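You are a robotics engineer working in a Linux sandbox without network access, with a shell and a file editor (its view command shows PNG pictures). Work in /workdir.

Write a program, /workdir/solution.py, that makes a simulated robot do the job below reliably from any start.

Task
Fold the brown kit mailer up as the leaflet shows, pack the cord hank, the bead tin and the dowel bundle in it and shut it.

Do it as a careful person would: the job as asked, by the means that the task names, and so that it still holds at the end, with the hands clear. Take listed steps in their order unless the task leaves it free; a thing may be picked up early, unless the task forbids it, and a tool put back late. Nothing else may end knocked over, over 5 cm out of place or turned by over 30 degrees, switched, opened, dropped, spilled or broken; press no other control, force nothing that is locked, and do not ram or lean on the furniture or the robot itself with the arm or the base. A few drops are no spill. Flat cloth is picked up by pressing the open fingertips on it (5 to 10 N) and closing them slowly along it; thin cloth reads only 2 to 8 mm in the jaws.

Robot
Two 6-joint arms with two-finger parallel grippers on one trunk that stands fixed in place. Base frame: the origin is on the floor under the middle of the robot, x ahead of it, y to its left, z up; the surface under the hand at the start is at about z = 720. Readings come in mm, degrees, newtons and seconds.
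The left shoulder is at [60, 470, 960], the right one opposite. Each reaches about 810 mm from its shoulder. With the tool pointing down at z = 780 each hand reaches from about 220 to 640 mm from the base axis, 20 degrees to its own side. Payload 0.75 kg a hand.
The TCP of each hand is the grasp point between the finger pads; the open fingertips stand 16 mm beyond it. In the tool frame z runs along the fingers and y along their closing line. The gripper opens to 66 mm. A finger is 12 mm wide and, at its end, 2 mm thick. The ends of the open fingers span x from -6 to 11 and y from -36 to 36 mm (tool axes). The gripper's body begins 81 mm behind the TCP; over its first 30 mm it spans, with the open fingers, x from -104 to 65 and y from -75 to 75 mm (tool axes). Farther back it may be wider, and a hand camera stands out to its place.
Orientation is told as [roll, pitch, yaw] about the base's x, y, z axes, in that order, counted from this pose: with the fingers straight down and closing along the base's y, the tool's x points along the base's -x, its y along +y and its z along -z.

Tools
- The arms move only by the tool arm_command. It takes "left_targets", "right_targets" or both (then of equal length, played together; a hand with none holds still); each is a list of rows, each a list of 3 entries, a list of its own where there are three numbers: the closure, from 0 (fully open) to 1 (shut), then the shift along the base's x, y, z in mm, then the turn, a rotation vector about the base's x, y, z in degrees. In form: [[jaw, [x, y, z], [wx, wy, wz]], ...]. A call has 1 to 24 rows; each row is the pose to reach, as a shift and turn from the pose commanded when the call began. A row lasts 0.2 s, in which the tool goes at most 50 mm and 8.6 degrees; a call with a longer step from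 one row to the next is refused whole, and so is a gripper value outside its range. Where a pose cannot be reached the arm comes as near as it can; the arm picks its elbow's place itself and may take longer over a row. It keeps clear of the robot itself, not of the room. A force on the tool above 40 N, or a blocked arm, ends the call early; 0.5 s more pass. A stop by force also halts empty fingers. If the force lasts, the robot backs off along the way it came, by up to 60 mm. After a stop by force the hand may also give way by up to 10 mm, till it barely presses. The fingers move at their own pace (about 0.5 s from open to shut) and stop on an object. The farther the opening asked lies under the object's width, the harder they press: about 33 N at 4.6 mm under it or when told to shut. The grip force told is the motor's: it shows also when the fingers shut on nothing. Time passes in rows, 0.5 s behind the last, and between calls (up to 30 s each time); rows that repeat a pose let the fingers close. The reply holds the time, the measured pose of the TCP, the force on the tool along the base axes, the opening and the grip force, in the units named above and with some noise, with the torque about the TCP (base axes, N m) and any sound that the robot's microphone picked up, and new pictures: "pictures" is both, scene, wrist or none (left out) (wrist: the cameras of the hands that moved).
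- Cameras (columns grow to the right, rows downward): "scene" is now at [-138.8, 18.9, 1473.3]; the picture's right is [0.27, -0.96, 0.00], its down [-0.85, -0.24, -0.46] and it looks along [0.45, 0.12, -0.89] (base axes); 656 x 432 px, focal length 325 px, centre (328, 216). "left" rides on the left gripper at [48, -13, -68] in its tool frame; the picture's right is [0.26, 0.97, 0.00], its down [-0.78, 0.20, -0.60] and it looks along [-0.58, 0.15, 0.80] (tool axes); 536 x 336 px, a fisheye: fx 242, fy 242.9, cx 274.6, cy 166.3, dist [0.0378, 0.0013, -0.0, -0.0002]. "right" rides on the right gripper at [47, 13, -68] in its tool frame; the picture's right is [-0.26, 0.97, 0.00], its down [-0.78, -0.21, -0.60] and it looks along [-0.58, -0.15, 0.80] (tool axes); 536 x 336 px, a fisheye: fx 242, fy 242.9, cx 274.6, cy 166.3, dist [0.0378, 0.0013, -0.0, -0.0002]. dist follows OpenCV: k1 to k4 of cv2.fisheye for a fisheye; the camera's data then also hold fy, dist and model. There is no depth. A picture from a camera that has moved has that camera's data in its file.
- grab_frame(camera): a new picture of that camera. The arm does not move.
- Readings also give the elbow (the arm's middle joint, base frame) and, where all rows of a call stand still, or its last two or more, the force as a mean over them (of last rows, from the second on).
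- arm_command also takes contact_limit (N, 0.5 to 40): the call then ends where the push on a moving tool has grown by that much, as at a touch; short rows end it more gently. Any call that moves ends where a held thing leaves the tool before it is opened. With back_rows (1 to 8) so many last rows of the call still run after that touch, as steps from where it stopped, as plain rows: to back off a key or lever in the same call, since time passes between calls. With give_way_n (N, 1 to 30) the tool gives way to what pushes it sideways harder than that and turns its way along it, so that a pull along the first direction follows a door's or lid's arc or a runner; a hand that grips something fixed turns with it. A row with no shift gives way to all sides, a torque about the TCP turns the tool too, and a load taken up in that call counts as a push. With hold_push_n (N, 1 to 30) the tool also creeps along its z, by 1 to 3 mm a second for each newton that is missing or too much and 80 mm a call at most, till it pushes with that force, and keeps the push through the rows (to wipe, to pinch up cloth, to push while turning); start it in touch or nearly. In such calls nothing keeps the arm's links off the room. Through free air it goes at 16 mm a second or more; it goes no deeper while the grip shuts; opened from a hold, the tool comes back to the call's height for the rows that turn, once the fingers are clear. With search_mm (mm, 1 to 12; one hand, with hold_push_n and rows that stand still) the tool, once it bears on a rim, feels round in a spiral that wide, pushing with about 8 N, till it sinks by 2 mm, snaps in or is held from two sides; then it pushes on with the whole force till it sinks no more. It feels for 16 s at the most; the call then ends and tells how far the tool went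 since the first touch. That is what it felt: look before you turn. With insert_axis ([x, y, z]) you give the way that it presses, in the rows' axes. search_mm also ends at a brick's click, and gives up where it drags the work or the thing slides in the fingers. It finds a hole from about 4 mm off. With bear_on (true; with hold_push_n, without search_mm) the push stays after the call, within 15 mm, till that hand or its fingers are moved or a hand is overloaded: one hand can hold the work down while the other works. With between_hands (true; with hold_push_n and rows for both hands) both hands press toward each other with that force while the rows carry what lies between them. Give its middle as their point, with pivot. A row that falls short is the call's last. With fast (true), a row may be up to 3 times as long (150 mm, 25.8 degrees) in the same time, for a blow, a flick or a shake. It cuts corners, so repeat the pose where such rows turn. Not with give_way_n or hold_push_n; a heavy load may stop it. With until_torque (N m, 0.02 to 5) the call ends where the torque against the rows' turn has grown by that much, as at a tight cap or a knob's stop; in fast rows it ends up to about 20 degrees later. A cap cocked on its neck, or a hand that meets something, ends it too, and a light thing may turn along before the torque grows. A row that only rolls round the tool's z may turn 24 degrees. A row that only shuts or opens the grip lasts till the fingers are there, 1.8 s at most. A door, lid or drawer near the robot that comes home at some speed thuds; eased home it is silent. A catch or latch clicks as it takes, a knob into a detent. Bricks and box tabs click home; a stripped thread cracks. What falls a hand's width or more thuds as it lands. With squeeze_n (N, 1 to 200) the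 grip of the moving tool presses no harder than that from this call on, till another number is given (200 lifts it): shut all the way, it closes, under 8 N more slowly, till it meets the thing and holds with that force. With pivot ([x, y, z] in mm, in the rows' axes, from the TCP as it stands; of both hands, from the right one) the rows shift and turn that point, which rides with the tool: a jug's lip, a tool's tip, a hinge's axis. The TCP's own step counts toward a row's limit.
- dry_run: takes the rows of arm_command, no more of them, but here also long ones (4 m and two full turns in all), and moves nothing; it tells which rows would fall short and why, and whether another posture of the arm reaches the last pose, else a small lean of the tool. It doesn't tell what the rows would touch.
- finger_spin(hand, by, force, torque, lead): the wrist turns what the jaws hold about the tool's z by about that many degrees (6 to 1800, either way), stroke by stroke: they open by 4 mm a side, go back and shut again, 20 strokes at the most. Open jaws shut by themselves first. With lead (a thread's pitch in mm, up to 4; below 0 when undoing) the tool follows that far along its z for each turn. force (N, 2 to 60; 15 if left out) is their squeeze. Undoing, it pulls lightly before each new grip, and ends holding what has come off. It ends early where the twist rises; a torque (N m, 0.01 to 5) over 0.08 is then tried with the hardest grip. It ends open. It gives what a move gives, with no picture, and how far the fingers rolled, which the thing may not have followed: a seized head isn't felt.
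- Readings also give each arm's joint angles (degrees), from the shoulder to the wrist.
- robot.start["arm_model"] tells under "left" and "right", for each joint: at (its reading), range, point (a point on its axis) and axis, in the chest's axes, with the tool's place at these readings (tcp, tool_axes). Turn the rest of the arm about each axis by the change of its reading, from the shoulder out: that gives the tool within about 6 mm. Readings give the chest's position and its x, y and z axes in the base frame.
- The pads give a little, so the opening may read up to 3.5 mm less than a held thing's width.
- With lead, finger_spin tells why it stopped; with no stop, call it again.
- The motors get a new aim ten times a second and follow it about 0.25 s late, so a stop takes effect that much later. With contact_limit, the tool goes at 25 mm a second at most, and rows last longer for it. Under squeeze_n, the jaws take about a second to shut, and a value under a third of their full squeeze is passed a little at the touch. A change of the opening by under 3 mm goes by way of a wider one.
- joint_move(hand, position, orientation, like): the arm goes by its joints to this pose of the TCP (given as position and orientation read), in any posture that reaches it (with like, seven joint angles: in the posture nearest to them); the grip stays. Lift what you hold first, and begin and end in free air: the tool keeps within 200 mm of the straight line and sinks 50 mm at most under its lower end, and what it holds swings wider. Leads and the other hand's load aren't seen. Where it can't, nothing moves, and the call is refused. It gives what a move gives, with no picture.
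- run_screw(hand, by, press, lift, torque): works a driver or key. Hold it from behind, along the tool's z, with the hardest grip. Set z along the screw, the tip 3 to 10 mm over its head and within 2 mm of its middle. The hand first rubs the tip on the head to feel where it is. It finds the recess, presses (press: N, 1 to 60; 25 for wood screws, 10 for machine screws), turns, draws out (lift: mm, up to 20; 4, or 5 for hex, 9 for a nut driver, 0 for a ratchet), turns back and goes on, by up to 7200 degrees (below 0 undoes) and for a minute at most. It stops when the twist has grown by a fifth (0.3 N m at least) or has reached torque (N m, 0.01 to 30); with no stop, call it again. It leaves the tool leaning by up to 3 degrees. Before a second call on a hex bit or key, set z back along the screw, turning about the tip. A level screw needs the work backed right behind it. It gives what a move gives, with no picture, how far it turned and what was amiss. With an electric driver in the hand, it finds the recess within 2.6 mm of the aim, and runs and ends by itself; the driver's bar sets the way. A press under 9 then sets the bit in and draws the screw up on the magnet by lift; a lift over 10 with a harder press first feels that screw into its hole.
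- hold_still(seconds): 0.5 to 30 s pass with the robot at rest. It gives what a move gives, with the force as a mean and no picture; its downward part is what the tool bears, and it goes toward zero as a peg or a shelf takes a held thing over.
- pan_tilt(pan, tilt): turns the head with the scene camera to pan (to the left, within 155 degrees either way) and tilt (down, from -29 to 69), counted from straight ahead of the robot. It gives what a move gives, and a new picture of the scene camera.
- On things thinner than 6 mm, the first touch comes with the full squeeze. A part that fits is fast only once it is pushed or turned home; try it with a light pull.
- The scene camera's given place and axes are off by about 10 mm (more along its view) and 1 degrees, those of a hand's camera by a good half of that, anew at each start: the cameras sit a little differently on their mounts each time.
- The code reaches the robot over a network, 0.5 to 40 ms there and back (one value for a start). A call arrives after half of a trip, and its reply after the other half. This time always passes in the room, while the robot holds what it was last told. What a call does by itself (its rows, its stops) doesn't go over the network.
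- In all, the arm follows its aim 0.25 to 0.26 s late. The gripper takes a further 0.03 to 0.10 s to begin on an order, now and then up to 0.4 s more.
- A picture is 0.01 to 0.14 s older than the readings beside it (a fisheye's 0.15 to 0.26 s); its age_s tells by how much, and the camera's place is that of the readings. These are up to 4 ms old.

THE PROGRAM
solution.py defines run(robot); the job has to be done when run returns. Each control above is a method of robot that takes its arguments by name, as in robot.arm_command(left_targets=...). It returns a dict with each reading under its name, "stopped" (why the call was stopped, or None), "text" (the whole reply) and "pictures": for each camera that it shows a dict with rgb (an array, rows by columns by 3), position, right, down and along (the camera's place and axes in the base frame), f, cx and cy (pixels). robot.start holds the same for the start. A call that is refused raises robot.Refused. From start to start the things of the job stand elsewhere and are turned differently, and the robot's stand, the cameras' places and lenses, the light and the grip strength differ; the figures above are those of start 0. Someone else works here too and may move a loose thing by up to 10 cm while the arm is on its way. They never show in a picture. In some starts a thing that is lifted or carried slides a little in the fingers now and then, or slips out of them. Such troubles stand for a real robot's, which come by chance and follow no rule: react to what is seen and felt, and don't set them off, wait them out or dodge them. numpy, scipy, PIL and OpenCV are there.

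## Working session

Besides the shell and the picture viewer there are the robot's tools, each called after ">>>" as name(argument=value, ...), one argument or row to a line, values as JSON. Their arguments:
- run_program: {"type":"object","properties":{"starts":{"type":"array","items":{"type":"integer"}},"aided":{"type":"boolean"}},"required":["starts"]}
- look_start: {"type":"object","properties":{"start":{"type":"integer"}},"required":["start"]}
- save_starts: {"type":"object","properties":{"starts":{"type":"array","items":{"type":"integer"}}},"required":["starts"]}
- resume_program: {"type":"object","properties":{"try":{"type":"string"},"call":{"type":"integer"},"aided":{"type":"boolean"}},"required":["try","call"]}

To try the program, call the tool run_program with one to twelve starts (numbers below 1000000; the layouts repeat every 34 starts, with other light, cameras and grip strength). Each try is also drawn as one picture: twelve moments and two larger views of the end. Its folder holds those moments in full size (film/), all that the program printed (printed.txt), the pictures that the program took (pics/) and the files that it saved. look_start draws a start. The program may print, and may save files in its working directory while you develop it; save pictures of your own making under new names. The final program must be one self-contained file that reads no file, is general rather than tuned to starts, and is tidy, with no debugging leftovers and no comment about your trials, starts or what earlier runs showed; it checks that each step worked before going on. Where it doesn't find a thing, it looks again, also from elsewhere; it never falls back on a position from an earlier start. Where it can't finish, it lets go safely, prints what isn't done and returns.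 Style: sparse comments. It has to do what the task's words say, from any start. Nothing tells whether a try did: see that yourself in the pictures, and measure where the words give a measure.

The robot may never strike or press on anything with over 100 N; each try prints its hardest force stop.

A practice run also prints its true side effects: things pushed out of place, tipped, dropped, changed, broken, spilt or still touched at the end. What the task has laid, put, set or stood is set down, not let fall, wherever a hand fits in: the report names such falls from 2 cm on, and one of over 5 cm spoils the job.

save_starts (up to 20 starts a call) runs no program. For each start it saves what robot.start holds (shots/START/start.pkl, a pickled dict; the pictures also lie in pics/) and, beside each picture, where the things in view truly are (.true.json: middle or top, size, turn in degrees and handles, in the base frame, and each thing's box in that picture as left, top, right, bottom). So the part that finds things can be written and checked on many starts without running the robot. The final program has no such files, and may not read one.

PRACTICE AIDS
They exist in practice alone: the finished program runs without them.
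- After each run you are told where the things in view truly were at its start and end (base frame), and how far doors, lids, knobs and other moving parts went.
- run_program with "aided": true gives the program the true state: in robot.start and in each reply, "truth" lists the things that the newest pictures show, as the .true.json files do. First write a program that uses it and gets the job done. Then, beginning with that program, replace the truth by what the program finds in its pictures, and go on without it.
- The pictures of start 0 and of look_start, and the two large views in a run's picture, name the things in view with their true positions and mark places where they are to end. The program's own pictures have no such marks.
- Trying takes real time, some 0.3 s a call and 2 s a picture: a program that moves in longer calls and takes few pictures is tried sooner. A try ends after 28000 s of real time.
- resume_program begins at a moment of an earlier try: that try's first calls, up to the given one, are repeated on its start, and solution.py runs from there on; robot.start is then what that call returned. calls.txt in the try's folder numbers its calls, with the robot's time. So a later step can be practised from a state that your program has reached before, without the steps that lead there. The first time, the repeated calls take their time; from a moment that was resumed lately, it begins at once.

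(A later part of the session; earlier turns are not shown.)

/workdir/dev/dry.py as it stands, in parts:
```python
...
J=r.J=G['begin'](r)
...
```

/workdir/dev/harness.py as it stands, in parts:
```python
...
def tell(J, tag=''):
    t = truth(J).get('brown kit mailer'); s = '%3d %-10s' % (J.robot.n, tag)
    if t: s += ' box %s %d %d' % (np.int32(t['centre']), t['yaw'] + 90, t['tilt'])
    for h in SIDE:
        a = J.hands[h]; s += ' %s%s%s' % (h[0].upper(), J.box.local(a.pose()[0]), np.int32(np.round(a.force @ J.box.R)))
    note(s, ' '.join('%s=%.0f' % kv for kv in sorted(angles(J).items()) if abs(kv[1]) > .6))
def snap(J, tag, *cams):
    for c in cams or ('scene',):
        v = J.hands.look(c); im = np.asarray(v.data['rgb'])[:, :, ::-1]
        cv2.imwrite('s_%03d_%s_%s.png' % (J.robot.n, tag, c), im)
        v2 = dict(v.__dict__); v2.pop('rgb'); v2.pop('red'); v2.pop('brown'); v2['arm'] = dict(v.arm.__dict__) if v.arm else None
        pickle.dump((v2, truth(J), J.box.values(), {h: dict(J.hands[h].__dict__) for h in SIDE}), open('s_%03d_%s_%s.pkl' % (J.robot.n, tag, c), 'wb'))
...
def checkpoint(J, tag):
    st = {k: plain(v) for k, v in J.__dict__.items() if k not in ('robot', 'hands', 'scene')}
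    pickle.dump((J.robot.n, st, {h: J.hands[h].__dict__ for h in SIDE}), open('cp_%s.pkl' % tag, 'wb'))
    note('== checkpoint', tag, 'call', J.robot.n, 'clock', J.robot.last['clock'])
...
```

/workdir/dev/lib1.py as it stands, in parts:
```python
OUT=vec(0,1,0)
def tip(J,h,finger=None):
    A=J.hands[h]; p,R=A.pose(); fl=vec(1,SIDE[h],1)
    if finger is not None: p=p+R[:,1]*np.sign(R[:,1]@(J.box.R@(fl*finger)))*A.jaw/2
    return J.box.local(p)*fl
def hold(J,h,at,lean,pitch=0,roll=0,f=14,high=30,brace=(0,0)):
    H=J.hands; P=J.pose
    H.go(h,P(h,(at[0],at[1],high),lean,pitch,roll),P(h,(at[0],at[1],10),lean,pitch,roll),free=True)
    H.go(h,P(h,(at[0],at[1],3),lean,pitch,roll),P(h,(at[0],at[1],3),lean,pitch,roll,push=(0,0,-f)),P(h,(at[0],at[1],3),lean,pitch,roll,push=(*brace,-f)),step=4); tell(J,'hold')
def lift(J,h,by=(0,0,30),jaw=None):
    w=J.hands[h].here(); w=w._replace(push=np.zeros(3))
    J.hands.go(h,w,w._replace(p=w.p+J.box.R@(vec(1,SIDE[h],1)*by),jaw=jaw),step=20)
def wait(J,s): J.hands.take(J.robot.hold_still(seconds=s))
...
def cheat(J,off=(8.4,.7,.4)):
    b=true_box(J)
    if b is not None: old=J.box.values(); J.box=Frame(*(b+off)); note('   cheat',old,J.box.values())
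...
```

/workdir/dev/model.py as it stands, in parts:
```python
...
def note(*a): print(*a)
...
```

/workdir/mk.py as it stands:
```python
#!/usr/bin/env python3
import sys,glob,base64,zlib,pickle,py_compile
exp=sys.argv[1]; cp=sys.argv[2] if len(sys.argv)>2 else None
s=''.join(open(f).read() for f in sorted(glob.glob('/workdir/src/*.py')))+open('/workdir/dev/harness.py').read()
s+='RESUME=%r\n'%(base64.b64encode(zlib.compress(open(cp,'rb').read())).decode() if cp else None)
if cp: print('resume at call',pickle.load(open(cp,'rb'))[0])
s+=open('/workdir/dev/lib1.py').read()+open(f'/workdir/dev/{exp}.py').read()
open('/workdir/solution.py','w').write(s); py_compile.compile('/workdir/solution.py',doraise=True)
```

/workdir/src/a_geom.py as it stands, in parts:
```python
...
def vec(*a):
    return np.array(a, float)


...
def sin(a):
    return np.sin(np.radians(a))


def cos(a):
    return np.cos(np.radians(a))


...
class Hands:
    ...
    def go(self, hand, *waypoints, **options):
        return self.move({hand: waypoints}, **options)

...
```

```bash
cd /workdir; cat dev/harness.py dev/lib1.py dev/x13.py dev/x12.py
```

```text
import pickle, base64, zlib, traceback
np.set_printoptions(precision=1, suppress=True, linewidth=200)
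def note(*a):
    with open('out.txt', 'a') as f: print(*a, file=f)
def short(n):
    n = n.replace('brown kit mailer', '').strip()
    return {'front wall':'F','back wall':'B','lid':'Lid','tuck flap':'Tuck'}.get(n) or n.replace('left ','l').replace('right ','r').replace('front ear','FE').replace('back ear','BE').replace('outer wall','O').replace('wall top','T').replace('inner wall','I').replace('lid wing','W')
class Spy:
    def __init__(s, robot, n=0):
        s._r, s.start, s.Refused, s.n, s.log, s.last = robot, robot.start, robot.Refused, n, [], robot.start
    def __getattr__(s, k):
        def call(**kw):
            r = getattr(s._r, k)(**kw); s.n += 1; s.last = dict(s.last, **r)
            s.log.append((s.n, k, kw, {a: b for a, b in r.items() if a != 'pictures'}))
            ex = [l for l in r['text'].split('\n') if not l.startswith(('left_','right_','chest','head','clock','right joints','left joints','stops so far','taken'))]
            if ex: note('   !!', s.n, ex)
            return r
        return call
def truth(J):
    return {t['name']: t for t in J.robot.last.get('truth') or []}
def angles(J):
    return {short(n): t['now'] for n, t in truth(J).items() if 'now' in t}
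def true_box(J):
    t = truth(J).get('brown kit mailer')
    return None if t is None else vec(t['centre'][0], t['centre'][1], t['yaw'] + 90)
def tell(J, tag=''):
    t = truth(J).get('brown kit mailer'); s = '%3d %-10s' % (J.robot.n, tag)
    if t: s += ' box %s %d %d' % (np.int32(t['centre']), t['yaw'] + 90, t['tilt'])
    for h in SIDE:
        a = J.hands[h]; s += ' %s%s%s' % (h[0].upper(), J.box.local(a.pose()[0]), np.int32(np.round(a.force @ J.box.R)))
    note(s, ' '.join('%s=%.0f' % kv for kv in sorted(angles(J).items()) if abs(kv[1]) > .6))
def snap(J, tag, *cams):
    for c in cams or ('scene',):
        v = J.hands.look(c); im = np.asarray(v.data['rgb'])[:, :, ::-1]
        cv2.imwrite('s_%03d_%s_%s.png' % (J.robot.n, tag, c), im)
        v2 = dict(v.__dict__); v2.pop('rgb'); v2.pop('red'); v2.pop('brown'); v2['arm'] = dict(v.arm.__dict__) if v.arm else None
        pickle.dump((v2, truth(J), J.box.values(), {h: dict(J.hands[h].__dict__) for h in SIDE}), open('s_%03d_%s_%s.pkl' % (J.robot.n, tag, c), 'wb'))
def plain(o):
    if isinstance(o, Frame): return ('FRAME', o.values())
    return o
def checkpoint(J, tag):
    st = {k: plain(v) for k, v in J.__dict__.items() if k not in ('robot', 'hands', 'scene')}
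    pickle.dump((J.robot.n, st, {h: J.hands[h].__dict__ for h in SIDE}), open('cp_%s.pkl' % tag, 'wb'))
    note('== checkpoint', tag, 'call', J.robot.n, 'clock', J.robot.last['clock'])
def begin(robot):
    if RESUME:
        arms = pickle.loads(zlib.decompress(base64.b64decode(RESUME)))[2]; robot.start['pictures'] = {h: dict(position=[0,0,0],right=[1,0,0],down=[0,1,0],along=[0,0,1]) for h in SIDE}
    J = Job(Spy(robot))
    if RESUME:
        J.robot.n, st, arms = pickle.loads(zlib.decompress(base64.b64decode(RESUME)))
        J.__dict__.update({k: Frame(*v[1]) if isinstance(v, tuple) and len(v) == 2 and isinstance(v[0], str) and v[0] == 'FRAME' else v for k, v in st.items()})
        for h in SIDE: J.hands[h].__dict__.update(arms[h])
    return J
def run(robot):
    J = begin(robot)
    try: main(J)
    except Exception: note(traceback.format_exc())
    pickle.dump(J.robot.log, open('log.pkl', 'wb'))
OUT=vec(0,1,0)
def tip(J,h,finger=None):
    A=J.hands[h]; p,R=A.pose(); fl=vec(1,SIDE[h],1)
    if finger is not None: p=p+R[:,1]*np.sign(R[:,1]@(J.box.R@(fl*finger)))*A.jaw/2
    return J.box.local(p)*fl
def hold(J,h,at,lean,pitch=0,roll=0,f=14,high=30,brace=(0,0)):
    H=J.hands; P=J.pose
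    H.go(h,P(h,(at[0],at[1],high),lean,pitch,roll),P(h,(at[0],at[1],10),lean,pitch,roll),free=True)
    H.go(h,P(h,(at[0],at[1],3),lean,pitch,roll),P(h,(at[0],at[1],3),lean,pitch,roll,push=(0,0,-f)),P(h,(at[0],at[1],3),lean,pitch,roll,push=(*brace,-f)),step=4); tell(J,'hold')
def lift(J,h,by=(0,0,30),jaw=None):
    w=J.hands[h].here(); w=w._replace(push=np.zeros(3))
    J.hands.go(h,w,w._replace(p=w.p+J.box.R@(vec(1,SIDE[h],1)*by),jaw=jaw),step=20)
def wait(J,s): J.hands.take(J.robot.hold_still(seconds=s))
def pry(J,h,hinge,u,L,att,top,f=8,jaw=56,brace=None):
    H=J.hands; hinge=vec(*hinge,0); u=vec(*u,0)
    def F(r,z,push=np.zeros(3)): return J.pose(h,hinge+r*u+z*UP,*att,jaw=jaw,push=push,finger=u)
    def where():
        p=tip(J,h,u)-hinge; return p@u,p[2]
    H.go(h,F(L+15,40),F(L+14,7),free=True)
    H.go(h,F(L+13,3),F(L+13,0),F(L+13,0,-4*UP),step=4); r0,z0=where()
    H.go(h,F(L+8,z0,-4*UP-3*u),F(L,z0,-4*UP-4*u),F(L,z0,-4*UP-f*u),step=4); r,z=where(); note('   edge %.1f %.1f from %.1f %.1f'%(r,z,r0,z0))
    if abs(r-L)>6: return None
    L,z0=r,z
    def G(a,t):
        r,n=u*cos(a)+UP*sin(a),UP*cos(a)-u*sin(a)
        return F(L*cos(a),z0+L*sin(a),-f*r+t*n)
    a,t=0,2.5; first=[G(0,0)]
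    for k in range(12):
        d=min(18,top+3-a)
        if not H.go(h,*first,*[G(a+d*s,t) for s in (1/3,2/3,1)],step=30): return None
        first=[]
        r,z=where(); b=atan2(z-z0,r); r=np.hypot(r,z-z0)
        tell(J,'arc%d'%(a+d)); note('      angle %.0f r %.1f t %.1f'%(b,r-L,t))
        t=np.clip(t+.08*(a+d-b)-.4,0,5); a=b
        if a>top-4 or r<L-5: break
    return a if r>L-5 else None
def cheat(J,off=(8.4,.7,.4)):
    b=true_box(J)
    if b is not None: old=J.box.values(); J.box=Frame(*(b+off)); note('   cheat',old,J.box.values())
def drag(J,goal,at=(0,150),f=9,att=(25,0,0)):
    H=J.hands; P=J.pose
    H.move({h:[P(h,(*at,50),*att),P(h,(*at,10),*att)] for h in SIDE},free=True)
    H.move({h:[P(h,(*at,3),*att),P(h,(*at,3),*att,push=(0,0,-f))] for h in SIDE},step=4); tell(J,'press')
    spots=np.array([J.box.local(H[h].pose()[0]) for h in SIDE]); aim=goal.values()
    for k in range(4):
        J.box=Frame(*aim)
        H.move({h:[P(h,(s[0],abs(s[1]),3),*att,push=(0,0,-f))] for h,s in zip(SIDE,spots)},step=8,swing=3)
        now=np.array([H[h].pose()[0] for h in SIDE]); d,d0=now[0]-now[1],spots[0]-spots[1]
        yaw=atan2(d[1],d[0])-atan2(d0[1],d0[0]); c=now.mean(0)-rz(yaw)@spots.mean(0)
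        J.box=Frame(c[0],c[1],yaw); tell(J,'drag'); note('    ',J.box.values())
        miss=goal.values()-J.box.values()
        if np.abs(miss*(1,1,2)).max()<3: break
        aim=aim+.8*miss
    H.move({h:[Way(*H[h].pose(),0,vec(0,0,-f)),Way(*H[h].pose(),0),Way(H[h].pose()[0]+25*UP,H[h].pose()[1],0)] for h in SIDE},step=12); tell(J,'dragged')
def station(J,**atts):
    J.hands.swing({h:J.pose(h,(-30,215,140),*a) for h,a in atts.items()})
def pinch(J,h,panel,at,angs,toward,jaw=0,push=(0,0,0),back=0,up=0):
    "fingertips either side of a panel's point (flat coords, y toward the hand); tool axis nearest to toward (mirrored); up: roll hint"
    fl=vec(1,SIDE[h],1); p,R=folded(angs)[panel]; n=R[:,2]; z=fl*toward; z=unit(z-(z@n)*n)
    y=n*(-SIDE[h] if up==0 else SIDE[h])
    return Way(J.box(p+R@vec(at[0],at[1]*SIDE[h],1.4)-back*z),J.box.R@np.c_[np.cross(y,z),y,z],jaw,J.box.R@(fl*push))
def main(J):
    H=J.hands; P=J.pose; h='right'; o='left'
    lift(J,h,(0,20,50)); cheat(J)
    H.swing({h:P(h,(0,215,70),6,0,0,56)})
    a=pry(J,h,(0,155),(0,1),58,(6,0,0),72,f=8)
    if not a: return
    lift(J,h,(0,14,8)); tell(J,'pried')
    H.go(h,P(h,(0,235,50),30,0,0,0),P(h,(0,215,8),45,0,0),free=True); tell(J,'beside')
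    checkpoint(J,'side1')
    def A(b):
        r=np.interp(b,[5,50],[74,54]); return P(h,(0,93+r*cos(b)+2*sin(b),1.4+r*sin(b)),45,0,0,push=2*vec(0,-sin(b),cos(b)))
    H.go(h,P(h,(0,170,6),45,0,0),step=10); tell(J,'under')
    for part in ((10,25,40),(55,70),(82,92)):
        H.go(h,*[A(b) for b in part],step=12); tell(J,'b%d'%part[-1])
    snap(J,'up','scene')
    checkpoint(J,'side2')
def nudge(J,h):
    H=J.hands; P=J.pose
    for s,pitch in ((1,-5),(-1,5)):
        def N(x,y=78,f=0): return P(h,(s*x,y,38),50,pitch,-180,push=(-s*f,0,0))
        H.go(h,N(40,160),N(88,130),N(85),free=True)
        H.go(h,N(53,f=2),step=8); tell(J,'nudged'); H.go(h,N(75),N(75,130),step=25)
def main(J):
    H=J.hands; P=J.pose; h='right'; o='left'
    cheat(J)
    H.swing({h:P(h,(20,190,70),50,0,-180,0),o:P(o,(0,190,70),35,0,-180,0)})
    hold(J,o,(0,165),35,0,-180,f=15)
    nudge(J,h)
    H.swing({h:P(h,(0,215,70),6,0,0,56)})
    a=pry(J,h,(0,155),(0,1),58,(6,0,0),72,f=8)
    lift(J,h,(0,14,8)); lift(J,o,(0,25,110)); tell(J,'pried')
    H.swing({o:P(o,(-5,70,130),15,10,180),h:P(h,(0,235,70),45,0,0,0)})
    hold(J,o,(-5,30),15,10,180,f=15,high=90)
    H.go(h,P(h,(0,215,8),45,0,0),free=True); tell(J,'beside')
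    checkpoint(J,'side0')
```

View /workdir/runs/040_start14/s_159_up_scene.png

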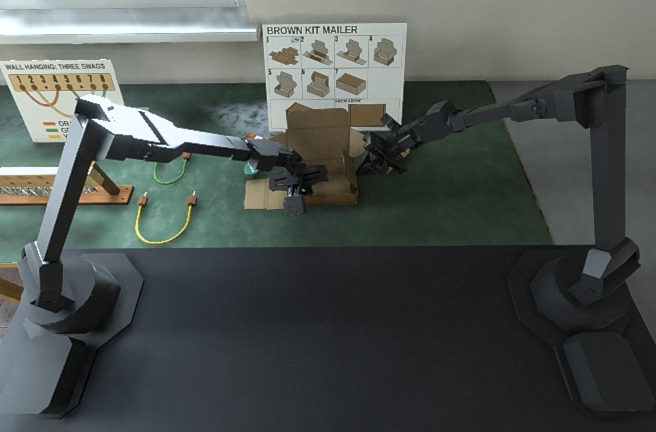

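```bash
cd /workdir; cat dev/model.py; cat tmp/q.py; cat dev/dry.py; cut -c1-260 runs/040_start14/out.txt; ls runs/040_start14 start0 start0/pics
```

```text
import glob, pickle
exec(''.join(open(f).read() for f in sorted(glob.glob('/workdir/src/*.py'))))
from scipy.spatial import cKDTree, ConvexHull
np.set_printoptions(precision=1, suppress=True, linewidth=200)
def note(*a): print(*a)
def loft(secs):
    "secs: (z,x0,x1,y0,y1)"
    return np.array([(x,y,z) for z,x0,x1,y0,y1 in secs for x in (x0,x1) for y in (y0,y1)],float)
def parts(hand,gap):
    g=gap/2; out={}
    for s,n in ((1,'f+'),(-1,'f-')):
        out[n]=loft([(15.6,-1.2,8.3,s*(g-.4),s*(g+1.1)),(-30,-17,19,s*(g+3.6),s*(g+17.3))])
        out['r'+n[1]]=loft([(-30,-17,19,s*(g+3.6),s*(g+17.3)),(-55,-24,31,s*(g+4),s*(g+26)),(-81,-24,25,s*(g+4),s*(g+28))])
    c=-13*SIDE[hand]
    out['rail']=loft([(-81,-30,22,-75,75),(-111,-30,22,-75,75)])
    out['house']=loft([(-95,-104,0,-26,26),(-142,-104,0,-26,26)])
    out['cam']=loft([(-64,40,66,c-17,c+17),(-95,20,66,c-17,c+17)])
    out['wrist']=loft([(-111,-36,36,-36,36),(-235,-36,36,-36,36)])
    return out
_c={}
def surface(V,d=4.):
    h=ConvexHull(V); P=[]
    for a,b,c in V[h.simplices]:
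        n=int(max(np.linalg.norm(b-a),np.linalg.norm(c-a),np.linalg.norm(c-b))/d)+1
        i,j=np.meshgrid(np.arange(n+1),np.arange(n+1)); k=i+j<=n
        P.append(a+np.outer(i[k]/n,b-a)+np.outer(j[k]/n,c-a))
    P=np.vstack(P); _,u=np.unique(np.round(P/(d*.7)),axis=0,return_index=True)
    return np.vstack([P[u],V])
def cloud(hand,w):
    k=(hand,int(round(w.jaw or 0)))
    if k not in _c: _c[k]={n:surface(V,2.5 if n[0]=='f' else 5.) for n,V in parts(hand,k[1]).items()}
    return {n:w.p+(P-TIP)@w.R.T for n,P in _c[k].items()}
def to_panel(P,name,place):
    p,R=place; L=(P-p)@R; poly=PANELS[name][3][:,:2]
    d=np.full(len(P),1e9); ins=np.ones(len(P),bool); e0,e1=poly[1]-poly[0],poly[2]-poly[1]; sg=np.sign(e0[0]*e1[1]-e0[1]*e1[0])
    for a,b in zip(poly,np.roll(poly,-1,0)):
        t=b-a; u=np.clip((L[:,:2]-a)@t/(t@t),0,1); d=np.minimum(d,np.linalg.norm(L[:,:2]-a-u[:,None]*t,axis=1))
        ins&=sg*(t[0]*(L[:,1]-a[1])-t[1]*(L[:,0]-a[0]))>=0
    d[ins]=0
    return np.hypot(d,np.maximum(np.abs(L[:,2]-1.4)-1.4,0))
class FakeArm(Arm):
    def __init__(s,n): s.name,s.side,s.offset=n,SIDE[n],np.zeros(6)
class FakeJob(Job):
    def __init__(s,box): s.box=box; s.hands={h:FakeArm(h) for h in SIDE}
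def check(J,ways,angles={},lim=10,tag=''):
    "ways: hand->Way (base frame)"
    pl=folded(angles); C={h:cloud(h,w) for h,w in ways.items()}; s=tag
    for h,w in ways.items():
        s+=' |%s m%.0f'%(h[0],J.hands[h].margin(w.p,w.R))
        for n,P in C[h].items():
            L=J.box.local(P)
            if n[0]!='f' and L[:,2].min()<lim+10: s+=' %s/table %.0f'%(n,L[:,2].min())
            deck=np.hypot(np.maximum(P[:,0]-150,0),np.maximum(P[:,2]-895,0)).min()
            if deck<25: s+=' %s/deck %.0f'%(n,deck)
            for k in PANELS:
                if abs(pl[k][1][2,2]-1)<1e-6 and abs(pl[k][0][2])<1e-6: continue
                d=to_panel(L,k,pl[k]).min()
                if d<lim: s+=' %s/%s %.0f'%(n,k.replace('left ','l').replace('right ','r').replace(' ',''),d)
    if len(C)==2:
        A,B=(np.vstack(list(c.values())) for c in C.values()); s+=' |hh %.0f'%cKDTree(A).query(B)[0].min()
    print(s)
def draw(J,ways,angles={},size=330,k=.62,extra=()):
    pl=folded(angles); faces=[]
    for n,(p,R) in pl.items(): faces.append((p+PANELS[n][3]@R.T,(110,160,200)))
    for h,w in ways.items():
        for n,V in parts(h,w.jaw or 0).items():
            V=J.box.local(w.p+(V-TIP)@w.R.T)
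            for t in ConvexHull(V).simplices: faces.append((V[t],(200,120,90) if h=='left' else (90,110,210)))
    ims=[]
    for r,u,o in (((0,-1,0),(0,0,1),.85),((1,0,0),(0,0,1),.85),((0,-1,0),(1,0,0),.58)):
        r,u=vec(*r),vec(*u); f=np.cross(u,r); im=np.full((size,size,3),255,np.uint8)
        for V,c in sorted(faces,key=lambda a:-(a[0]@f).mean()):
            px=np.int32(np.c_[size/2+k*V@r,size*o-k*V@u]*16); n=unit(np.cross(V[1]-V[0],V[2]-V[0])+1e-9)
            cv2.fillPoly(im,[px],[int(x*(.6+.4*abs(n@unit(f+.4*r-.6*u)))) for x in c],cv2.LINE_AA,4)
            if c[2]==200: cv2.polylines(im,[px],True,(20,60,90),1,cv2.LINE_AA,4)
        ims.append(im)
    return np.hstack(ims)
def gaps(J,h,w,angles,skip=()):
    "smallest clearance and what it is between; skip: (part prefix, panel substring)"
    pl=folded(angles); best=(99,'')
    for n,P in cloud(h,w).items():
        L=J.box.local(P[::2])
        if n[0]!='f': best=min(best,(L[:,2].min()-3,n+'/table'))
        for k in PANELS:
            if abs(pl[k][1][2,2]-1)<1e-6 and abs(pl[k][0][2])<1e-6: continue
            if any(n.startswith(a) and b in k for a,b in skip): continue
            c=pl[k][0]+pl[k][1]@PANELS[k][3].mean(0)
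            if np.linalg.norm(L-c,axis=1).min()>130: continue
            best=min(best,(to_panel(L,k,pl[k]).min(),n+'/'+k))
    return best
def rank(J,h,make,options,skip=(),top=6,other=None):
    "make(option) -> list of (Way, angles)"
    res=[]; T=cKDTree(np.vstack(list(cloud(OTHER[h],other).values()))) if other else None
    for o in options:
        seq=make(*o); q=np.array([J.hands[h].joints(w.p,w.R) for w,_ in seq])
        m=min((q-JOINT_LOW).min(),(JOINT_HIGH-q).min())
        if m<4 or (len(q)>1 and np.abs(np.diff(q,axis=0)).max()>100): continue
        g=min(gaps(J,h,w,a,skip)+(i,) for i,(w,a) in enumerate(seq))
        if T: g=min(g,min((T.query(np.vstack(list(cloud(h,w).values())))[0].min()-8,'hand',i) for i,(w,a) in enumerate(seq)))
        res.append((round(g[0],1),round(m),o,g[1:]))
    for r in sorted(res,reverse=True)[:top]: print('  ',r)
exec(open('/workdir/dev/model.py').read())
from itertools import product
J=FakeJob(Frame(400,0,0)); h='right'
for s,name in ((1,'right back ear'),(-1,'right front ear')):
    def make(lean,pitch,roll,jaw):
        out=[]
        for e in (-25,45,90,140):
            at=(s*(54-36*sin(e)+4*cos(e)),90+36*cos(e)+4*sin(e),24)
            out.append((J.pose(h,at,lean,pitch,roll,jaw,finger=(s,0,0)),{'front':85,'back':88,name:max(e,0),'right back ear' if s<0 else 'x':80}))
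        return out
    print(name); rank(J,h,make,[o for o in product((30,40,50),(-10,0,10,20,30),(0,-45,-90,-135,-180),(0,36)) if not (o[3] and o[2] in (0,-180))],skip=(('f',name),('r+',name),('r-',name)),top=8)
print('hold')
def make(x,y,lean,pitch,roll): return [(J.pose(h,(x,y,3),lean,pitch,roll),{'front':88,'back':88,'right back ear':88,'right front ear':88,'right outer':90,'right top':90,'right inner':90})]
rank(J,h,make,product((-5,5,15),(20,35),(5,15,25),(10,20,28),(0,-45,-90,-135,-180,45,90,135,180)),top=14)
# offline pass of an experiment: ideal arms, no contact; reports reach problems and hand clearances
import sys,pickle,re
src=open('/workdir/solution.py').read(); G={'__name__':'dry'}; exec(compile(src,'solution.py','exec'),G)
import numpy as np
from scipy.spatial.transform import Rotation
M={}; exec(open('/workdir/dev/model.py').read(),M)
st=pickle.load(open('/workdir/shots/14/start.pkl','rb'))
class R:
    Refused=Exception
    def __init__(s): s.start=dict(st); s.J=None; s.r=dict(st); s.clock=0; s.worst=(1e9,)
    def arm_command(s,**kw):
        J=s.J; n=0
        for h in ('left','right'):
            a=J.hands[h]; q=a.aim; p,Rm=G['forward'](h,q)
            s.r[h+'_position']=p; s.r[h+'_orientation']=Rotation.from_matrix(Rm@G['DOWN']).as_euler('xyz',degrees=True)
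            if h+'_targets' in kw: s.r[h+'_finger_gap']=66*(1-kw[h+'_targets'][-1][0]); n=len(kw[h+'_targets'])
        s.clock+=.5+.2*n
        C=[np.vstack(list(M['cloud'](h,J.hands[h].here()).values())) for h in ('left','right')]
        d=M['cKDTree'](C[0]).query(C[1])[0].min()
        if d<25: print('call',J.robot.n+1,'hands %.0f apart'%d)
        return dict(s.r,stopped=None,text='clock',clock=s.clock,truth=None,pictures={})
    def hold_still(s,seconds): s.clock+=seconds; return dict(s.r,stopped=None,text='clock',clock=s.clock,pictures={})
r=R(); out=[]
G['note']=lambda *a: out.append(' '.join(map(str,a))); G['checkpoint']=G['snap']=lambda *a: None
J=r.J=G['begin'](r)
try: G['main'](J); print('dry run ok, %.0f s'%r.clock)
except Exception:
    import traceback; print('\n'.join(out[-2:])); print(traceback.format_exc()[-900:])
   cheat [406.4  11.7   0.4] [416.4  10.7   2.4]
   edge 59.4 -0.8 from 69.0 -1.1
148 arc18      box [408  10 721] 2 0 L[-15.5  30.6   4. ][-4  5 26] R[   1.6 -184.3   19.7][ 2 -8 -6] B=81 F=88 lBE=84 lFE=88 lT=-1 rBE=85 rFE=82 rI=8 rT=9
      angle 17 r 0.3 t 2.5
149 arc35      box [408  10 721] 2 0 L[-15.5  30.6   4.1][-3  5 25] R[   1.5 -178.7   33.4][ 2 -9 -4] B=81 F=88 lBE=84 lFE=88 rBE=85 rFE=82 rI=17 rT=15 rW=21
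      angle 31 r 0.9 t 2.2
150 arc49      box [408  10 721] 2 0 L[-15.5  30.6   4. ][-3  3 24] R[   1.6 -170.    44.6][ 0 -8  1] B=81 F=88 lBE=84 lFE=88 rBE=85 rFE=82 rI=33 rT=13 rW=21
      angle 45 r 1.0 t 2.1
151 arc62      box [408  10 721] 2 0 L[-15.5  30.5   4.1][-4  4 24] R[   1.7 -155.3   54.8][ -5 -10   6] B=81 F=88 lBE=84 lFE=88 rBE=85 rFE=82 rI=57 rT=8 rW=21
      angle 62 r 0.3 t 2.0
152 arc75      box [408  10 721] 2 0 L[-15.4  30.5   4.1][-2  4 24] R[   1.5 -146.9   57.9][-5 -9  8] B=81 F=88 lBE=84 lFE=88 rBE=85 rFE=82 rI=68 rT=6 rW=21
      angle 71 r -0.2 t 1.7
153 pried      box [408  10 721] 2 0 L[-15.4  30.6   4.1][-3  5 24] R[   1.9 -159.2   65. ][10  7 -4] B=81 F=88 lBE=84 lFE=88 rBE=85 rFE=82 rI=32 rW=21
154 beside     box [408  10 721] 2 0 L[-15.3  30.5   4.1][-3  5 23] R[   3.6 -217.1    7.7][-6 -2  4] B=81 F=88 Lid=1 lBE=84 lFE=88 lT=-1 rFE=82 rI=32
== checkpoint side1 call 154 clock 295.8
155 under      box [409  10 721] 3 0 L[-15.1  30.5   4.1][-3  4 24] R[   1.6 -171.7    5.7][-5 -4  4] B=81 F=88 lBE=84 lFE=88 lT=-1 rBE=85 rFE=82 rI=49 rO=5 rT=6
156 b40        box [409  11 721] 3 0 L[-14.7  30.7   4.1][-2  5 24] R[   4.5 -146.9   39. ][-4 -9 -1] B=81 F=88 lBE=84 lFE=88 rBE=85 rFE=82 rI=33 rO=38 rT=3 rW=21
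157 b70        box [410  11 721] 4 0 L[-14.1  31.    4. ][-3  5 24] R[   6.2 -111.6   62.7][-2 -4  2] B=81 F=86 lBE=84 lFE=87 rBE=86 rFE=87 rI=32 rO=76 rW=21
158 b92        box [410  11 721] 4 0 L[-14.   31.1   3.9][-3  5 23] R[  4.4 -94.3  59. ][-3 -7  7] B=81 F=85 lBE=84 lFE=87 rBE=95 rFE=101 rI=32 rO=91 rT=2 rW=21
== checkpoint side2 call 159 clock 301.6
runs/040_start14:
calls.txt
cp_side1.pkl
cp_side2.pkl
film
film.png
log.pkl
out.txt
pics
printed.txt
s_159_up_scene.pkl
s_159_up_scene.png
solution.py

start0:
pics

start0/pics:
000_left.json
000_left.png
000_right.json
000_right.png
000_scene.json
000_scene.png
```

```bash
cd /workdir; cat src/b_view.py src/c_blank.py; cat dev/x8.py dev/x9.py dev/x11.py
```

```text
# ---------------------------------------------------------------- pictures

def sample(image, px):
    px = np.asarray(px, np.float32)
    return cv2.remap(image, px[..., 0], px[..., 1], cv2.INTER_LINEAR, borderMode=cv2.BORDER_REPLICATE)


class View:
    def __init__(self, picture, arm=None):
        self.data, self.arm = picture, arm
        self.rgb = cv2.GaussianBlur(np.asarray(picture['rgb'], np.float32), (0, 0), .6)
        self.red = np.ascontiguousarray(self.rgb[..., 0])
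        self.brown = self.rgb @ np.float32([1, -.75, -.25])
        self.p, self.R = camera_pose(picture)
        if arm:
            self.seat, self.gap = arm.seat, arm.gap
            R = self.R @ arm.seat[1].T
            self.q = inverse(arm.name, self.p - R @ arm.seat[0], R)
            self.p, self.R = self.placed(arm.offset, arm.mount)

    def seated(self, mount):
        return self.seat[0] + mount[3:], turn(mount[:3]) @ self.seat[1]

    def placed(self, offset, mount):
        p, R = forward(self.arm.name, self.q + offset)
        seat_p, seat_R = self.seated(mount)
        return p + R @ seat_p, R @ seat_R

    def project(self, points, pose=None):
        p, R = pose or (self.p, self.R)
        X, c = (points - p) @ R, self.data
        if 'dist' in c:
            r = np.maximum(np.hypot(X[..., 0], X[..., 1]), 1e-9)
            t, k = np.arctan2(r, X[..., 2]), c['dist']
            t2 = t * t
            scale = t * (1 + t2 * (k[0] + t2 * (k[1] + t2 * (k[2] + t2 * k[3])))) / r
        else:
            scale = 1 / np.maximum(X[..., 2], 1e-6)
        return np.stack([c['f'] * scale * X[..., 0] + c['cx'], c.get('fy', c['f']) * scale * X[..., 1] + c['cy']], -1)

    def inside(self, px, border=4):
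        h, w = self.red.shape
        ok = (px[..., 0] > border) & (px[..., 0] < w - 1 - border) & (px[..., 1] > border) & (px[..., 1] < h - 1 - border)
        if 'dist' in self.data:
            ok &= np.hypot(px[..., 0] - self.data['cx'], px[..., 1] - self.data['cy']) < 262
        return ok

    def plan(self, xs, ys, z):
        """The picture laid flat on a level plane, and where it shows that plane."""
        X, Y = np.meshgrid(xs, ys, indexing='ij')
        px = self.project(np.stack([X, Y, np.full_like(X, z)], -1))
        return sample(self.rgb, px), self.inside(px)

    def across(self, points, along, outward, pose=None):
        """Pixels of edge points and their outward normals in the picture."""
        px = self.project(points, pose)
        t = self.project(points + .5 * along, pose) - px
        n = unit(np.stack([t[:, 1], -t[:, 0]], 1) + 1e-12)
        return px, n * np.sign(((self.project(points + .5 * outward, pose) - px) * n).sum(1))[:, None]


def steps(image, px, n, reach):
    """How much the picture falls outward, every half pixel within reach."""
    s = np.arange(-reach - 1, reach + 1.01, .5)
    line = sample(image, px[:, None] + s[None, :, None] * n[:, None])
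    return s[2:-2], line[:, :-4] - line[:, 4:], line[:, :-4]


def peaks(s, score):
    k, i = np.clip(score.argmax(1), 1, len(s) - 2), np.arange(len(score))
    a, b, c = score[i, k - 1], score[i, k], score[i, k + 1]
    return s[k] + .5 * np.clip(.5 * (a - c) / np.minimum(a - 2 * b + c, -1e-6), -1, 1), (i, k)


def card_map(rgb, seen):
    """1 on card, -1 on the table, 0 where it is neither."""
    tint = (rgb @ np.float32([1, -.75, -.25])) / (rgb.mean(-1) + 12)
    bright = rgb[..., 0] > .4 * np.percentile(rgb[..., 0][seen & (tint > .05)], 75) if (seen & (tint > .05)).any() else seen
    return np.float32(((tint > .05) & (tint < .5) & bright) * 1. - ((tint < -.03) & (rgb[..., 1] > .95 * rgb[..., 2]))) * seen


# ---------------------------------------------------------------- the flat blank
# Box frame: origin under the base's middle, x toward the lid, y to the left.

RIM = [(269, 0), (269, 58), (266, 69), (259, 76), (250, 79), (217.5, 79), (217.5, 83.5), (211, 83.5), (192, 132),
       (159, 132), (135, 116), (122, 105), (116, 94), None, (109, 92), (108, 114), (93, 139), (61, 139), None,
       (55, 141), (55, 151), (51, 151), (48, 213), (40, 213), None, (15, 213), (0, 213), (-15, 213), None, (-40, 213),
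       (-48, 213), (-51, 151), (-55, 151), (-55, 141), None, (-61, 139), (-93, 139), (-108, 114), (-109, 92),
       (-111, 88), (-111, 20)]
SLOTS = [(39, 85), (17, 85), (17, 89), (39, 89), None, (-17, 85), (-39, 85), (-39, 89), (-17, 89)]
OUTLINE = np.array([p for p in RIM if p] + [(p[0], -p[1]) for p in RIM[::-1] if p], float)


def rim_points(line, spacing=5.):
    points, normals = [], []
    for a, b in zip(line, line[1:]):
        if a and b and np.hypot(b[0] - a[0], b[1] - a[1]) > 6:
            a, b = vec(*a), vec(*b)
            t, n = unit(b - a), max(1, int(np.linalg.norm(b - a) / spacing))
            for f in (np.arange(n) + .5) / n:
                p = a + 1.5 * t + (b - a - 3 * t) * f
                points += [(p[0], p[1], CARD), (p[0], -p[1], CARD)]
                normals += [(t[1], -t[0], 0), (t[1], t[0], 0)]
    return np.array(points), np.array(normals)


BLANK = rim_points(RIM + [None] + SLOTS)


class Frame:
    def __init__(self, x, y, yaw):
        self.x, self.y, self.yaw = x, y, yaw
        self.origin, self.R = vec(x, y, TABLE), rz(yaw)

    def __call__(self, *p):
        return self.origin + np.asarray(p[0] if len(p) == 1 else p, float) @ self.R.T

    def local(self, p):
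        return (p - self.origin) @ self.R

    def values(self):
        return vec(self.x, self.y, self.yaw)


def search_blank(view, near, reach, yaws, scales=(1.,), cell=4.):
    """The place where the blank's shape best covers what looks like card."""
    span = int(300 / cell)
    grid = np.arange(-span - int(reach / cell), span + int(reach / cell) + 1) * cell
    seen = card_map(*view.plan(near[0] + grid, near[1] + grid, TABLE + CARD))
    best = (-np.inf,)
    for yaw in yaws:
        for scale in scales:
            shape = np.zeros((2 * span + 1,) * 2, np.uint8)
            corners = (OUTLINE @ rz(yaw)[:2, :2].T * scale / cell + span)[:, ::-1]
            cv2.fillPoly(shape, [np.int32(corners * 16)], 1, shift=4)
            band = cv2.dilate(shape, np.ones((13, 13))) - cv2.erode(shape, np.ones((13, 13)))
            weight = np.float32(band * (2. * shape - 1) + .25 * shape)
            score = cv2.matchTemplate(seen, weight, cv2.TM_CCORR) / np.abs(weight).sum()
            i, j = np.unravel_index(score.argmax(), score.shape)
            if score[i, j] > best[0]:
                best = score[i, j], Frame(near[0] + grid[i + span], near[1] + grid[j + span], yaw), scale
    return best


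def blank_edges(view, frame, pose, reach):
    """Points of the blank's rim, the pixels where they are found and the normals there."""
    points, out = frame(BLANK[0]), BLANK[1] @ frame.R.T
    points[:, 2] -= CARD / 2 * (((pose[0] - points) * out).sum(1) > 0)
    px, n = view.across(points, np.cross(out, UP), out, pose)
    s, tint, _ = steps(view.brown, px, n, reach)
    _, fall, level = steps(view.red, px, n, reach)
    off, at = peaks(s, tint if reach > 3 else np.where(tint > 2, fall, 0))
    ok = view.inside(px) & (tint[at] > 5) & (level[at] - fall[at] > .3 * level[at])
    return frame.local(points[ok]), (px + off[:, None] * n)[ok], n[ok]


def edge_misses(view, frame, pose, edges):
    return ((view.project(frame(edges[0]), pose) - edges[1]) * edges[2]).sum(1)


def fit_camera(view, frame, pose, reaches=(18, 12, 8, 5, 3, 3)):
    """Moves the camera till the blank fits its picture; gives the pose and the edges that fit."""
    def moved(x):
        return pose[0] + x[3:], turn(x[:3]) @ pose[1]
    x = np.zeros(6)
    for reach in reaches:
        edges = blank_edges(view, frame, moved(x), reach)
        x = least_squares(lambda x: np.r_[edge_misses(view, frame, moved(x), edges) * 6 / reach, x[:3] / 4, x[3:] / 15],
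                          x, loss='cauchy', max_nfev=12).x
    good = np.abs(edge_misses(view, frame, moved(x), edges)) < 1.2
    return moved(x), tuple(e[good] for e in edges), good.mean() if len(good) else 0.


def match_blank(view, frame):
    """Where a hand's camera stands in the box frame, or None."""
    _, found, scale = search_blank(view, frame.origin, 88, frame.yaw + np.arange(-12, 13, 3), (.9, .95, 1, 1.05, 1.1))
    back = frame.R @ found.R.T
    guess = frame.origin + back @ (view.p - found.origin) / scale, back @ view.R
    fits = [fit_camera(view, frame, pose) for pose in (guess, (view.p, view.R))]
    (p, R), edges, share = max(fits, key=lambda f: len(f[1][0]))
    return (frame.local(p), frame.R.T @ R) if len(edges[0]) > 70 and share > .65 else None


# ---------------------------------------------------------------- calibration

def finger_edges(gap):
    """Outline of the fingertips in the tool frame: points, directions, outward directions."""
    lines = [((7.3, -.4, 15.6), (-.2, -.4, 15.6), (0, 0, 1), 5), ((-1.9, -.2, 13.6), (-13.4, 2.7, -20), (-1, 0, 0), 10),
             ((8.7, 1.8, 13.6), (14.3, 10.2, -10), (1, 0, 0), 10)]
    rows = []
    for s in (1, -1):
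        for a, b, out, count in lines:
            a, b = (vec(p[0], s * (gap / 2 + p[1]), p[2]) for p in (a, b))
            rows += [(a + (b - a) * f, unit(b - a), out) for f in np.linspace(0, 1, count)]
    return tuple(np.array(column, float) for column in zip(*rows))


def match_fingers(views):
    """The fingertips' edges in pictures taken with the same opening."""
    view = views[0]
    image = np.mean([np.log(v.rgb.mean(-1) + 8) for v in views], 0)
    points, along, out = finger_edges(view.gap)
    p, R = view.seat
    px, n = view.across(points, along, out, view.seat)
    grid = np.arange(-15, 15.1, 1.25)
    shifts = np.stack(np.meshgrid(grid, grid, grid), -1).reshape(-1, 3)
    px = view.project(points[None] - shifts[:, None], view.seat)
    x = shifts[np.minimum(sample(image, px + 2.5 * n) - sample(image, px - 2.5 * n), .7).sum(1).argmax()]
    for reach in (5, 3, 3):
        px, n = view.across(points, along, out, (p + x, R))
        s, fall, _ = steps(np.exp(image), px, n, reach)
        off, at = peaks(s, -fall)
        ok = fall[at] < -8
        edges = points[ok], (px + off[:, None] * n)[ok], n[ok]
        x = least_squares(lambda x: ((view.project(edges[0], (p + x, R)) - edges[1]) * edges[2]).sum(1), x, loss='cauchy').x
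    return view, edges, x


def solve_calibration(hands, frame, matches, fingers):
    """Joint offsets, camera mounts and the blank's place, from all pictures at once."""
    spread = np.r_[np.tile(np.r_[1.5, 1, 1, 3, 2, 3, [.7] * 3, [6] * 3], 2), 30, 30, 5]
    start = np.r_[np.zeros(24), frame.values()]
    part = {'left': slice(0, 12), 'right': slice(12, 24)}
    marks = np.array([(x, y, z) for x in (-40, 40) for y in (-40, 40) for z in (0, 120)], float)

    def misses(x):
        box, out = Frame(*x[24:]), []
        for view, (p, R) in matches:
            mine = x[part[view.arm.name]]
            told_p, told_R = view.placed(mine[:6], mine[6:])
            out.append((box.local(told_p + marks @ told_R.T) - p - marks @ R.T).ravel())
        return np.array(out)

    def residual(x):
        out = [misses(x).ravel() / 1.7, (x - start) / spread]
        for view, edges, _ in fingers:
            pose = view.seated(x[part[view.arm.name]][6:])
            out.append(((view.project(edges[0], pose) - edges[1]) * edges[2]).sum(1) / 1.5)
        return np.concatenate(out)

    x = start.copy()
    for view, _, shift in fingers:
        x[part[view.arm.name]][9:] = shift
    x = least_squares(residual, x, x_scale=spread, loss='soft_l1').x
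    for h in SIDE:
        hands[h].offset, hands[h].mount = x[part[h]][:6], x[part[h]][6:]
    return Frame(*x[24:]), np.sqrt((misses(x) ** 2).mean(1))
def main(J):
    H=J.hands; h='right'; P=J.pose
    H.move({'left':[P('left',(120,120,90),35,jaw=0)],h:[P(h,(150,140,70),6,jaw=56)]},free=True)
    hold(J,'left',(165,40),35,f=13)
    a=pry(J,h,(176,82),(0,1),50,(6,0,0),42)
    lift(J,h,(0,12,8)); lift(J,'left',(0,10,50)); tell(J,'pried')
    def S(y,z): return P(h,(176,y,z),45,0,-180,60,finger=OUT)
    H.move({'left':[P('left',(60,120,110),30,0,-90),P('left',(-10,70,60),40,10,-180)],h:[P(h,(150,160,130),25,0,-90,60),S(145,40)]},free=True)
    hold(J,'left',(-10,50),40,10,-180,f=17)
    H.go(h,S(143,12),free=True); H.go(h,S(140,5),free=True); tell(J,'beside')
    checkpoint(J,'wing')
    H.go(h,S(125,4),S(114,4),step=5); tell(J,'under')
    def B(b,y=None):
        n=vec(sin(b),0,-cos(b)); roll=-180+atan2(sin(b),cos(b)*sin(45))
        return P(h,vec(54+122*cos(b),np.interp(b,[2,20],[114,88]),122*sin(b))+np.interp(b,[0,30],[0,3])*n,45,0,roll,60,finger=n+vec(0,1e-3,0))
    for part in ((6,12,20),(30,45),(60,75,90)):
        H.go(h,*[B(b) for b in part],step=15); tell(J,'b%d'%part[-1])
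    wait(J,3); H.go(h,B(70),B(50),step=20); tell(J,'back')
    lift(J,'left',(0,15,25)); hold(J,'left',(-5,155),35,0,-180,f=20)
    for part in ((65,80,95),(110,125),(140,152)):
        H.go(h,*[B(b) for b in part],step=15); tell(J,'b%d'%part[-1])
    wait(J,10); tell(J,'dwelt')
    H.go(h,*[B(b) for b in (135,120,105,90,80)],step=25); tell(J,'back')
    lift(J,h,(0,70,70)); lift(J,'left',(0,40,60)); tell(J,'free')
    checkpoint(J,'back')
def main(J):
    H=J.hands; h='right'; P=J.pose; o='left'
    lift(J,o,(0,10,25))
    H.swing({h:P(h,(-77,130,70),6,0,0,56)})
    hold(J,o,(-22,20),40,5,-180,f=15)
    a=pry(J,h,(-77,90),(0,1),49,(6,0,0),45,f=6)
    if not a: return
    lift(J,h,(0,12,8)); tell(J,'pried')
    ear=h+' front ear'
    def B(b,jaw=0,back=0,f=0,e=None):
        e=np.interp(b,[10,80],[42,25]) if e is None else e
        return pinch(J,h,ear,(-88,112),{'front':b,ear:e},(0,-.65,-.75),jaw,f*vec(sin(b),0,cos(b)),back)
    def S(y,z): return P(h,(-88,y,z),48,0,0,30,finger=OUT)
    H.go(h,S(155,35),S(152,10),free=True); H.go(h,S(146,4),free=True); tell(J,'beside')
    H.go(h,S(118,4),B(0,30),B(0),step=8,squeeze_n=15); wait(J,.6); tell(J,'pinched'); note(H[h].gap,J.robot.last['right_grasp_force'])
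    for part in ((8,15,22),(35,50),(65,80)):
        H.go(h,*[B(b,f=4*min(1,b/15)) for b in part],step=10); tell(J,'b%d'%part[-1]); note('     ',J.box.local(B(part[-1]).p))
    wait(J,3); H.go(h,B(60),B(45,e=20),B(45,30,e=20),B(45,30,45,e=20),step=20); tell(J,'out')
    lift(J,o,(0,15,25)); hold(J,o,(12,120),42,5,-180,f=18)
    def G(b,r=46,o=3,f=4):
        return P(h,(-54-r*cos(b)-o*sin(b),-45,1.4+r*sin(b)-o*cos(b)),20,np.interp(b,[70,130],[4,14]),-90,0,push=f*vec(sin(b),0,cos(b)))
    H.go(h,P(h,(-100,100,80),25,4,-90,0),P(h,(-108,-45,66),20,4,-90,0),P(h,(-106,-45,28),20,4,-90,0),free=True); tell(J,'behind')
    checkpoint(J,'behind')
    for part in ((50,70,85),(100,115,130),(140,150),(158,)):
        H.go(h,*[G(b) for b in part],step=12); tell(J,'b%d'%part[-1])
    wait(J,8); tell(J,'dwelt')
    H.go(h,*[G(b,f=0) for b in (135,120,105,90,75)],step=25); tell(J,'back')
    lift(J,h,(0,0,45)); lift(J,'left',(0,20,50)); tell(J,'free')
    checkpoint(J,'front')
def ears(J,h):
    H=J.hands; P=J.pose; o=OTHER[h]
    H.swing({h:P(h,(60,200,70),50,15,-180,0),o:P(o,(0,190,70),35,0,-180,0)})
    hold(J,o,(0,165),35,0,-180,f=14)
    for s,pitch,x0 in ((1,15,80),(-1,0,-76)):
        def E(e,f=1.5): return P(h,(s*(54-35*sin(e)+3*cos(e)),90+35*cos(e)+3*sin(e),25),50,pitch,-180,push=f*vec(-s*cos(e),-sin(e),0))
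        H.go(h,P(h,(x0,170,40),50,pitch,-180),P(h,(x0,125,25),50,pitch,-180),free=True)
        H.go(h,*[E(e) for e in range(0,91,18)],step=15); tell(J,'ear90')
        H.go(h,*[E(e) for e in (110,128,145)],step=15); wait(J,3); tell(J,'ear145')
        H.go(h,*[E(e,0) for e in (120,95,70)],P(h,(s*15,170,45),50,pitch,-180),step=25); tell(J,'out')
    lift(J,o,(0,25,50))
def main(J):
    cheat(J)
    ears(J,'right'); cheat(J); ears(J,'left')
    tell(J,'done'); checkpoint(J,'ears')
```

```bash
cd /workdir; cat > dev/x14.py <<'EOF'
def main(J):
    H=J.hands; P=J.pose; h='right'; o='left'
    H.go(h,P(h,(0,122,50),45,0,0),P(h,(0,150,45),45,0,0),step=12); tell(J,'off')
    lift(J,o,(0,10,20)); cheat(J); hold(J,o,(-5,50),20,10,180,f=15)
    def A(b):
        r=np.interp(b,[5,50],[74,54]); return P(h,(0,93+r*cos(b)+2*sin(b),1.4+r*sin(b)),45,0,0,push=2*vec(0,-sin(b),cos(b)))
    H.go(h,A(55),A(70),A(85),step=12); tell(J,'b85')
    checkpoint(J,'side3')
    def O(y,z,lean,pitch,jaw,f=2): return P(h,(0,y,z),lean,pitch,0,jaw,push=(0,-f,0),finger=OUT)
    for i,w in enumerate([(98,54,45,5,50),(98,54,30,15,50),(98,50,15,22,50),(98,38,12,22,49),(97,27,8,22,46),(97,22,5,22,35),(96,20,3,22,24),(96,20,3,22,15),(95,20,3,22,8)]):
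        H.go(h,O(*w),step=10,swing=4,squeeze_n=15); tell(J,'roll%d'%i); note('      gap',H[h].gap,J.robot.last['right_grasp_force'],tip(J,h,OUT))
    wait(J,1); tell(J,'squeezed')
    H.go(h,P(h,(0,90,20),3,22,0,30)); tell(J,'open')
    H.go(h,P(h,(0,92,90),3,22,0,30),P(h,(-20,190,130),15,10,0,30)); tell(J,'up')
    snap(J,'up','scene','right')
    checkpoint(J,'side4')
EOF
./mk.py x14 runs/040_start14/cp_side2.pkl; python3 dev/dry.py
```

```text
resume at call 159
call 169 hands 24 apart
call 170 hands 22 apart
call 171 hands 24 apart
dry run ok, 19 s
```

>>> resume_program(
  try="040_start14",
  call=159,
  aided=true,
)

```text
start 14: the program ran to its end; ended at 323 s after 19 calls; force stops 0; side effects: kit box is still touched; kit box left front ear is still touched; picture: runs/041_start14/film.png
truly, at the start (base frame, mm): brown kit mailer middle [343.0, 16.0, 721.0], turned -91.0 degrees; cord hank middle [587.0, 211.0, 730.0], turned -115.0 degrees; brown kit mailer inside top [347.0, 16.0, 723.0], turned -91.0 degrees; bead tin middle [462.0, 215.0, 730.0], turned 17.0 degrees; dowel bundle middle [479.0, -205.0, 728.0], turned -31.0 degrees; brown kit mailer right back ear middle [423.0, -99.0, 721.0], turned to 0.0 degrees (shut 90.0, open 0.0); brown kit mailer right outer wall middle [341.0, -107.0, 721.0], turned to -0.0 degrees (shut 90.0, open 0.0); brown kit mailer right wall top middle [340.0, -139.0, 721.0], turned to 0.0 degrees (shut 90.0, open 0.0); brown kit mailer right inner wall middle [339.0, -171.0, 721.0], turned to 0.0 degrees (shut 90.0, open 0.0); brown kit mailer right lid wing middle [506.0, -91.0, 721.0], turned to 0.0 degrees (shut 90.0, open 0.0); brown kit mailer back wall middle [427.0, 14.0,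 721.0], turned to -0.0 degrees (shut 90.0, open 0.0); brown kit mailer right front ear middle [259.0, -96.0, 721.0], turned to -0.0 degrees (shut 90.0, open 0.0); brown kit mailer left wall top middle [347.0, 171.0, 721.0], turned to 0.0 degrees (shut 90.0, open 0.0); brown kit mailer left inner wall middle [347.0, 202.0, 721.0], turned to 0.0 degrees (shut 90.0, open 0.0); brown kit mailer left outer wall middle [346.0, 138.0, 721.0], turned to -0.0 degrees (shut 90.0, open 0.0); brown kit mailer lid middle [508.0, 12.0, 721.0], turned to -0.0 degrees (shut 90.0, open 0.0)
truly, at the end (base frame, mm): brown kit mailer middle [412.0, 13.0, 721.0], turned -85.0 degrees; cord hank middle [587.0, 211.0, 730.0], turned -115.0 degrees; brown kit mailer inside top [415.0, 13.0, 723.0], turned -85.0 degrees; bead tin middle [477.0, 213.0, 730.0], turned 23.0 degrees; dowel bundle middle [515.0, -209.0, 728.0], turned -42.0 degrees; brown kit mailer left front ear middle [368.0, 108.0, 751.0], turned to 68.5 degrees (shut 90.0, open 0.0); brown kit mailer left back ear middle [439.0, 108.0, 753.0], turned to 84.2 degrees (shut 90.0, open 0.0); brown kit mailer left outer wall middle [401.0, 135.0, 722.0], turned to 0.3 degrees (shut 90.0, open 0.0); brown kit mailer front wall middle [354.0, 8.0, 750.0], turned to 83.5 degrees (shut 90.0, open 0.0); brown kit mailer back wall middle [470.0, 18.0, 750.0], turned to 80.2 degrees (shut 90.0, open 0.0); brown kit mailer left wall top middle [399.0, 167.0, 722.0], turned to -0.8 degrees (shut 90.0, open 0.0); brown kit mailer right wall top middle [422.0, -117.0, 770.0], turned to 24.4 degrees (shut 90.0, open 0.0); brown kit mailer right inner wall middle [420.0, -94.0, 789.0], turned to 71.8 degrees (shut 90.0, open 0.0); brown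 kit mailer left lid wing middle [475.0, 122.0, 831.0], turned to 0.1 degrees (shut 90.0, open 0.0); brown kit mailer right lid wing middle [484.0, -83.0, 832.0], turned to 20.7 degrees (shut 90.0, open 0.0); brown kit mailer left inner wall middle [396.0, 199.0, 722.0], turned to 0.7 degrees (shut 90.0, open 0.0)
truly, parts that move: brown kit mailer right back ear turns from 90 (shut) to 0 (open) degrees: 0 at the start, 0 to 95.3 on the way, 89.4 at the end; brown kit mailer right outer wall turns from 90 (shut) to 0 (open) degrees: -0 at the start, -0.1 to 91.1 on the way, 89.6 at the end; brown kit mailer right wall top turns from 90 (shut) to 0 (open) degrees: 0 at the start, -0.6 to 53.9 on the way, 24.4 at the end; brown kit mailer right inner wall turns from 90 (shut) to 0 (open) degrees: 0 at the start, -0.7 to 133.4 on the way, 71.8 at the end; brown kit mailer right lid wing turns from 90 (shut) to 0 (open) degrees: 0 at the start, 0 to 20.8 on the way, 20.7 at the end; brown kit mailer back wall turns from 90 (shut) to 0 (open) degrees: -0 at the start, -0 to 81.2 on the way, 80.2 at the end; brown kit mailer right front ear turns from 90 (shut) to 0 (open) degrees: -0 at the start, -0 to 101.3 on the way, 89.4 at the end; brown kit mailer left wall top turns from 90 (shut) to 0 (open) degrees: 0 at the start, -0.8 to 0 on the way, -0.8 at the end
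```

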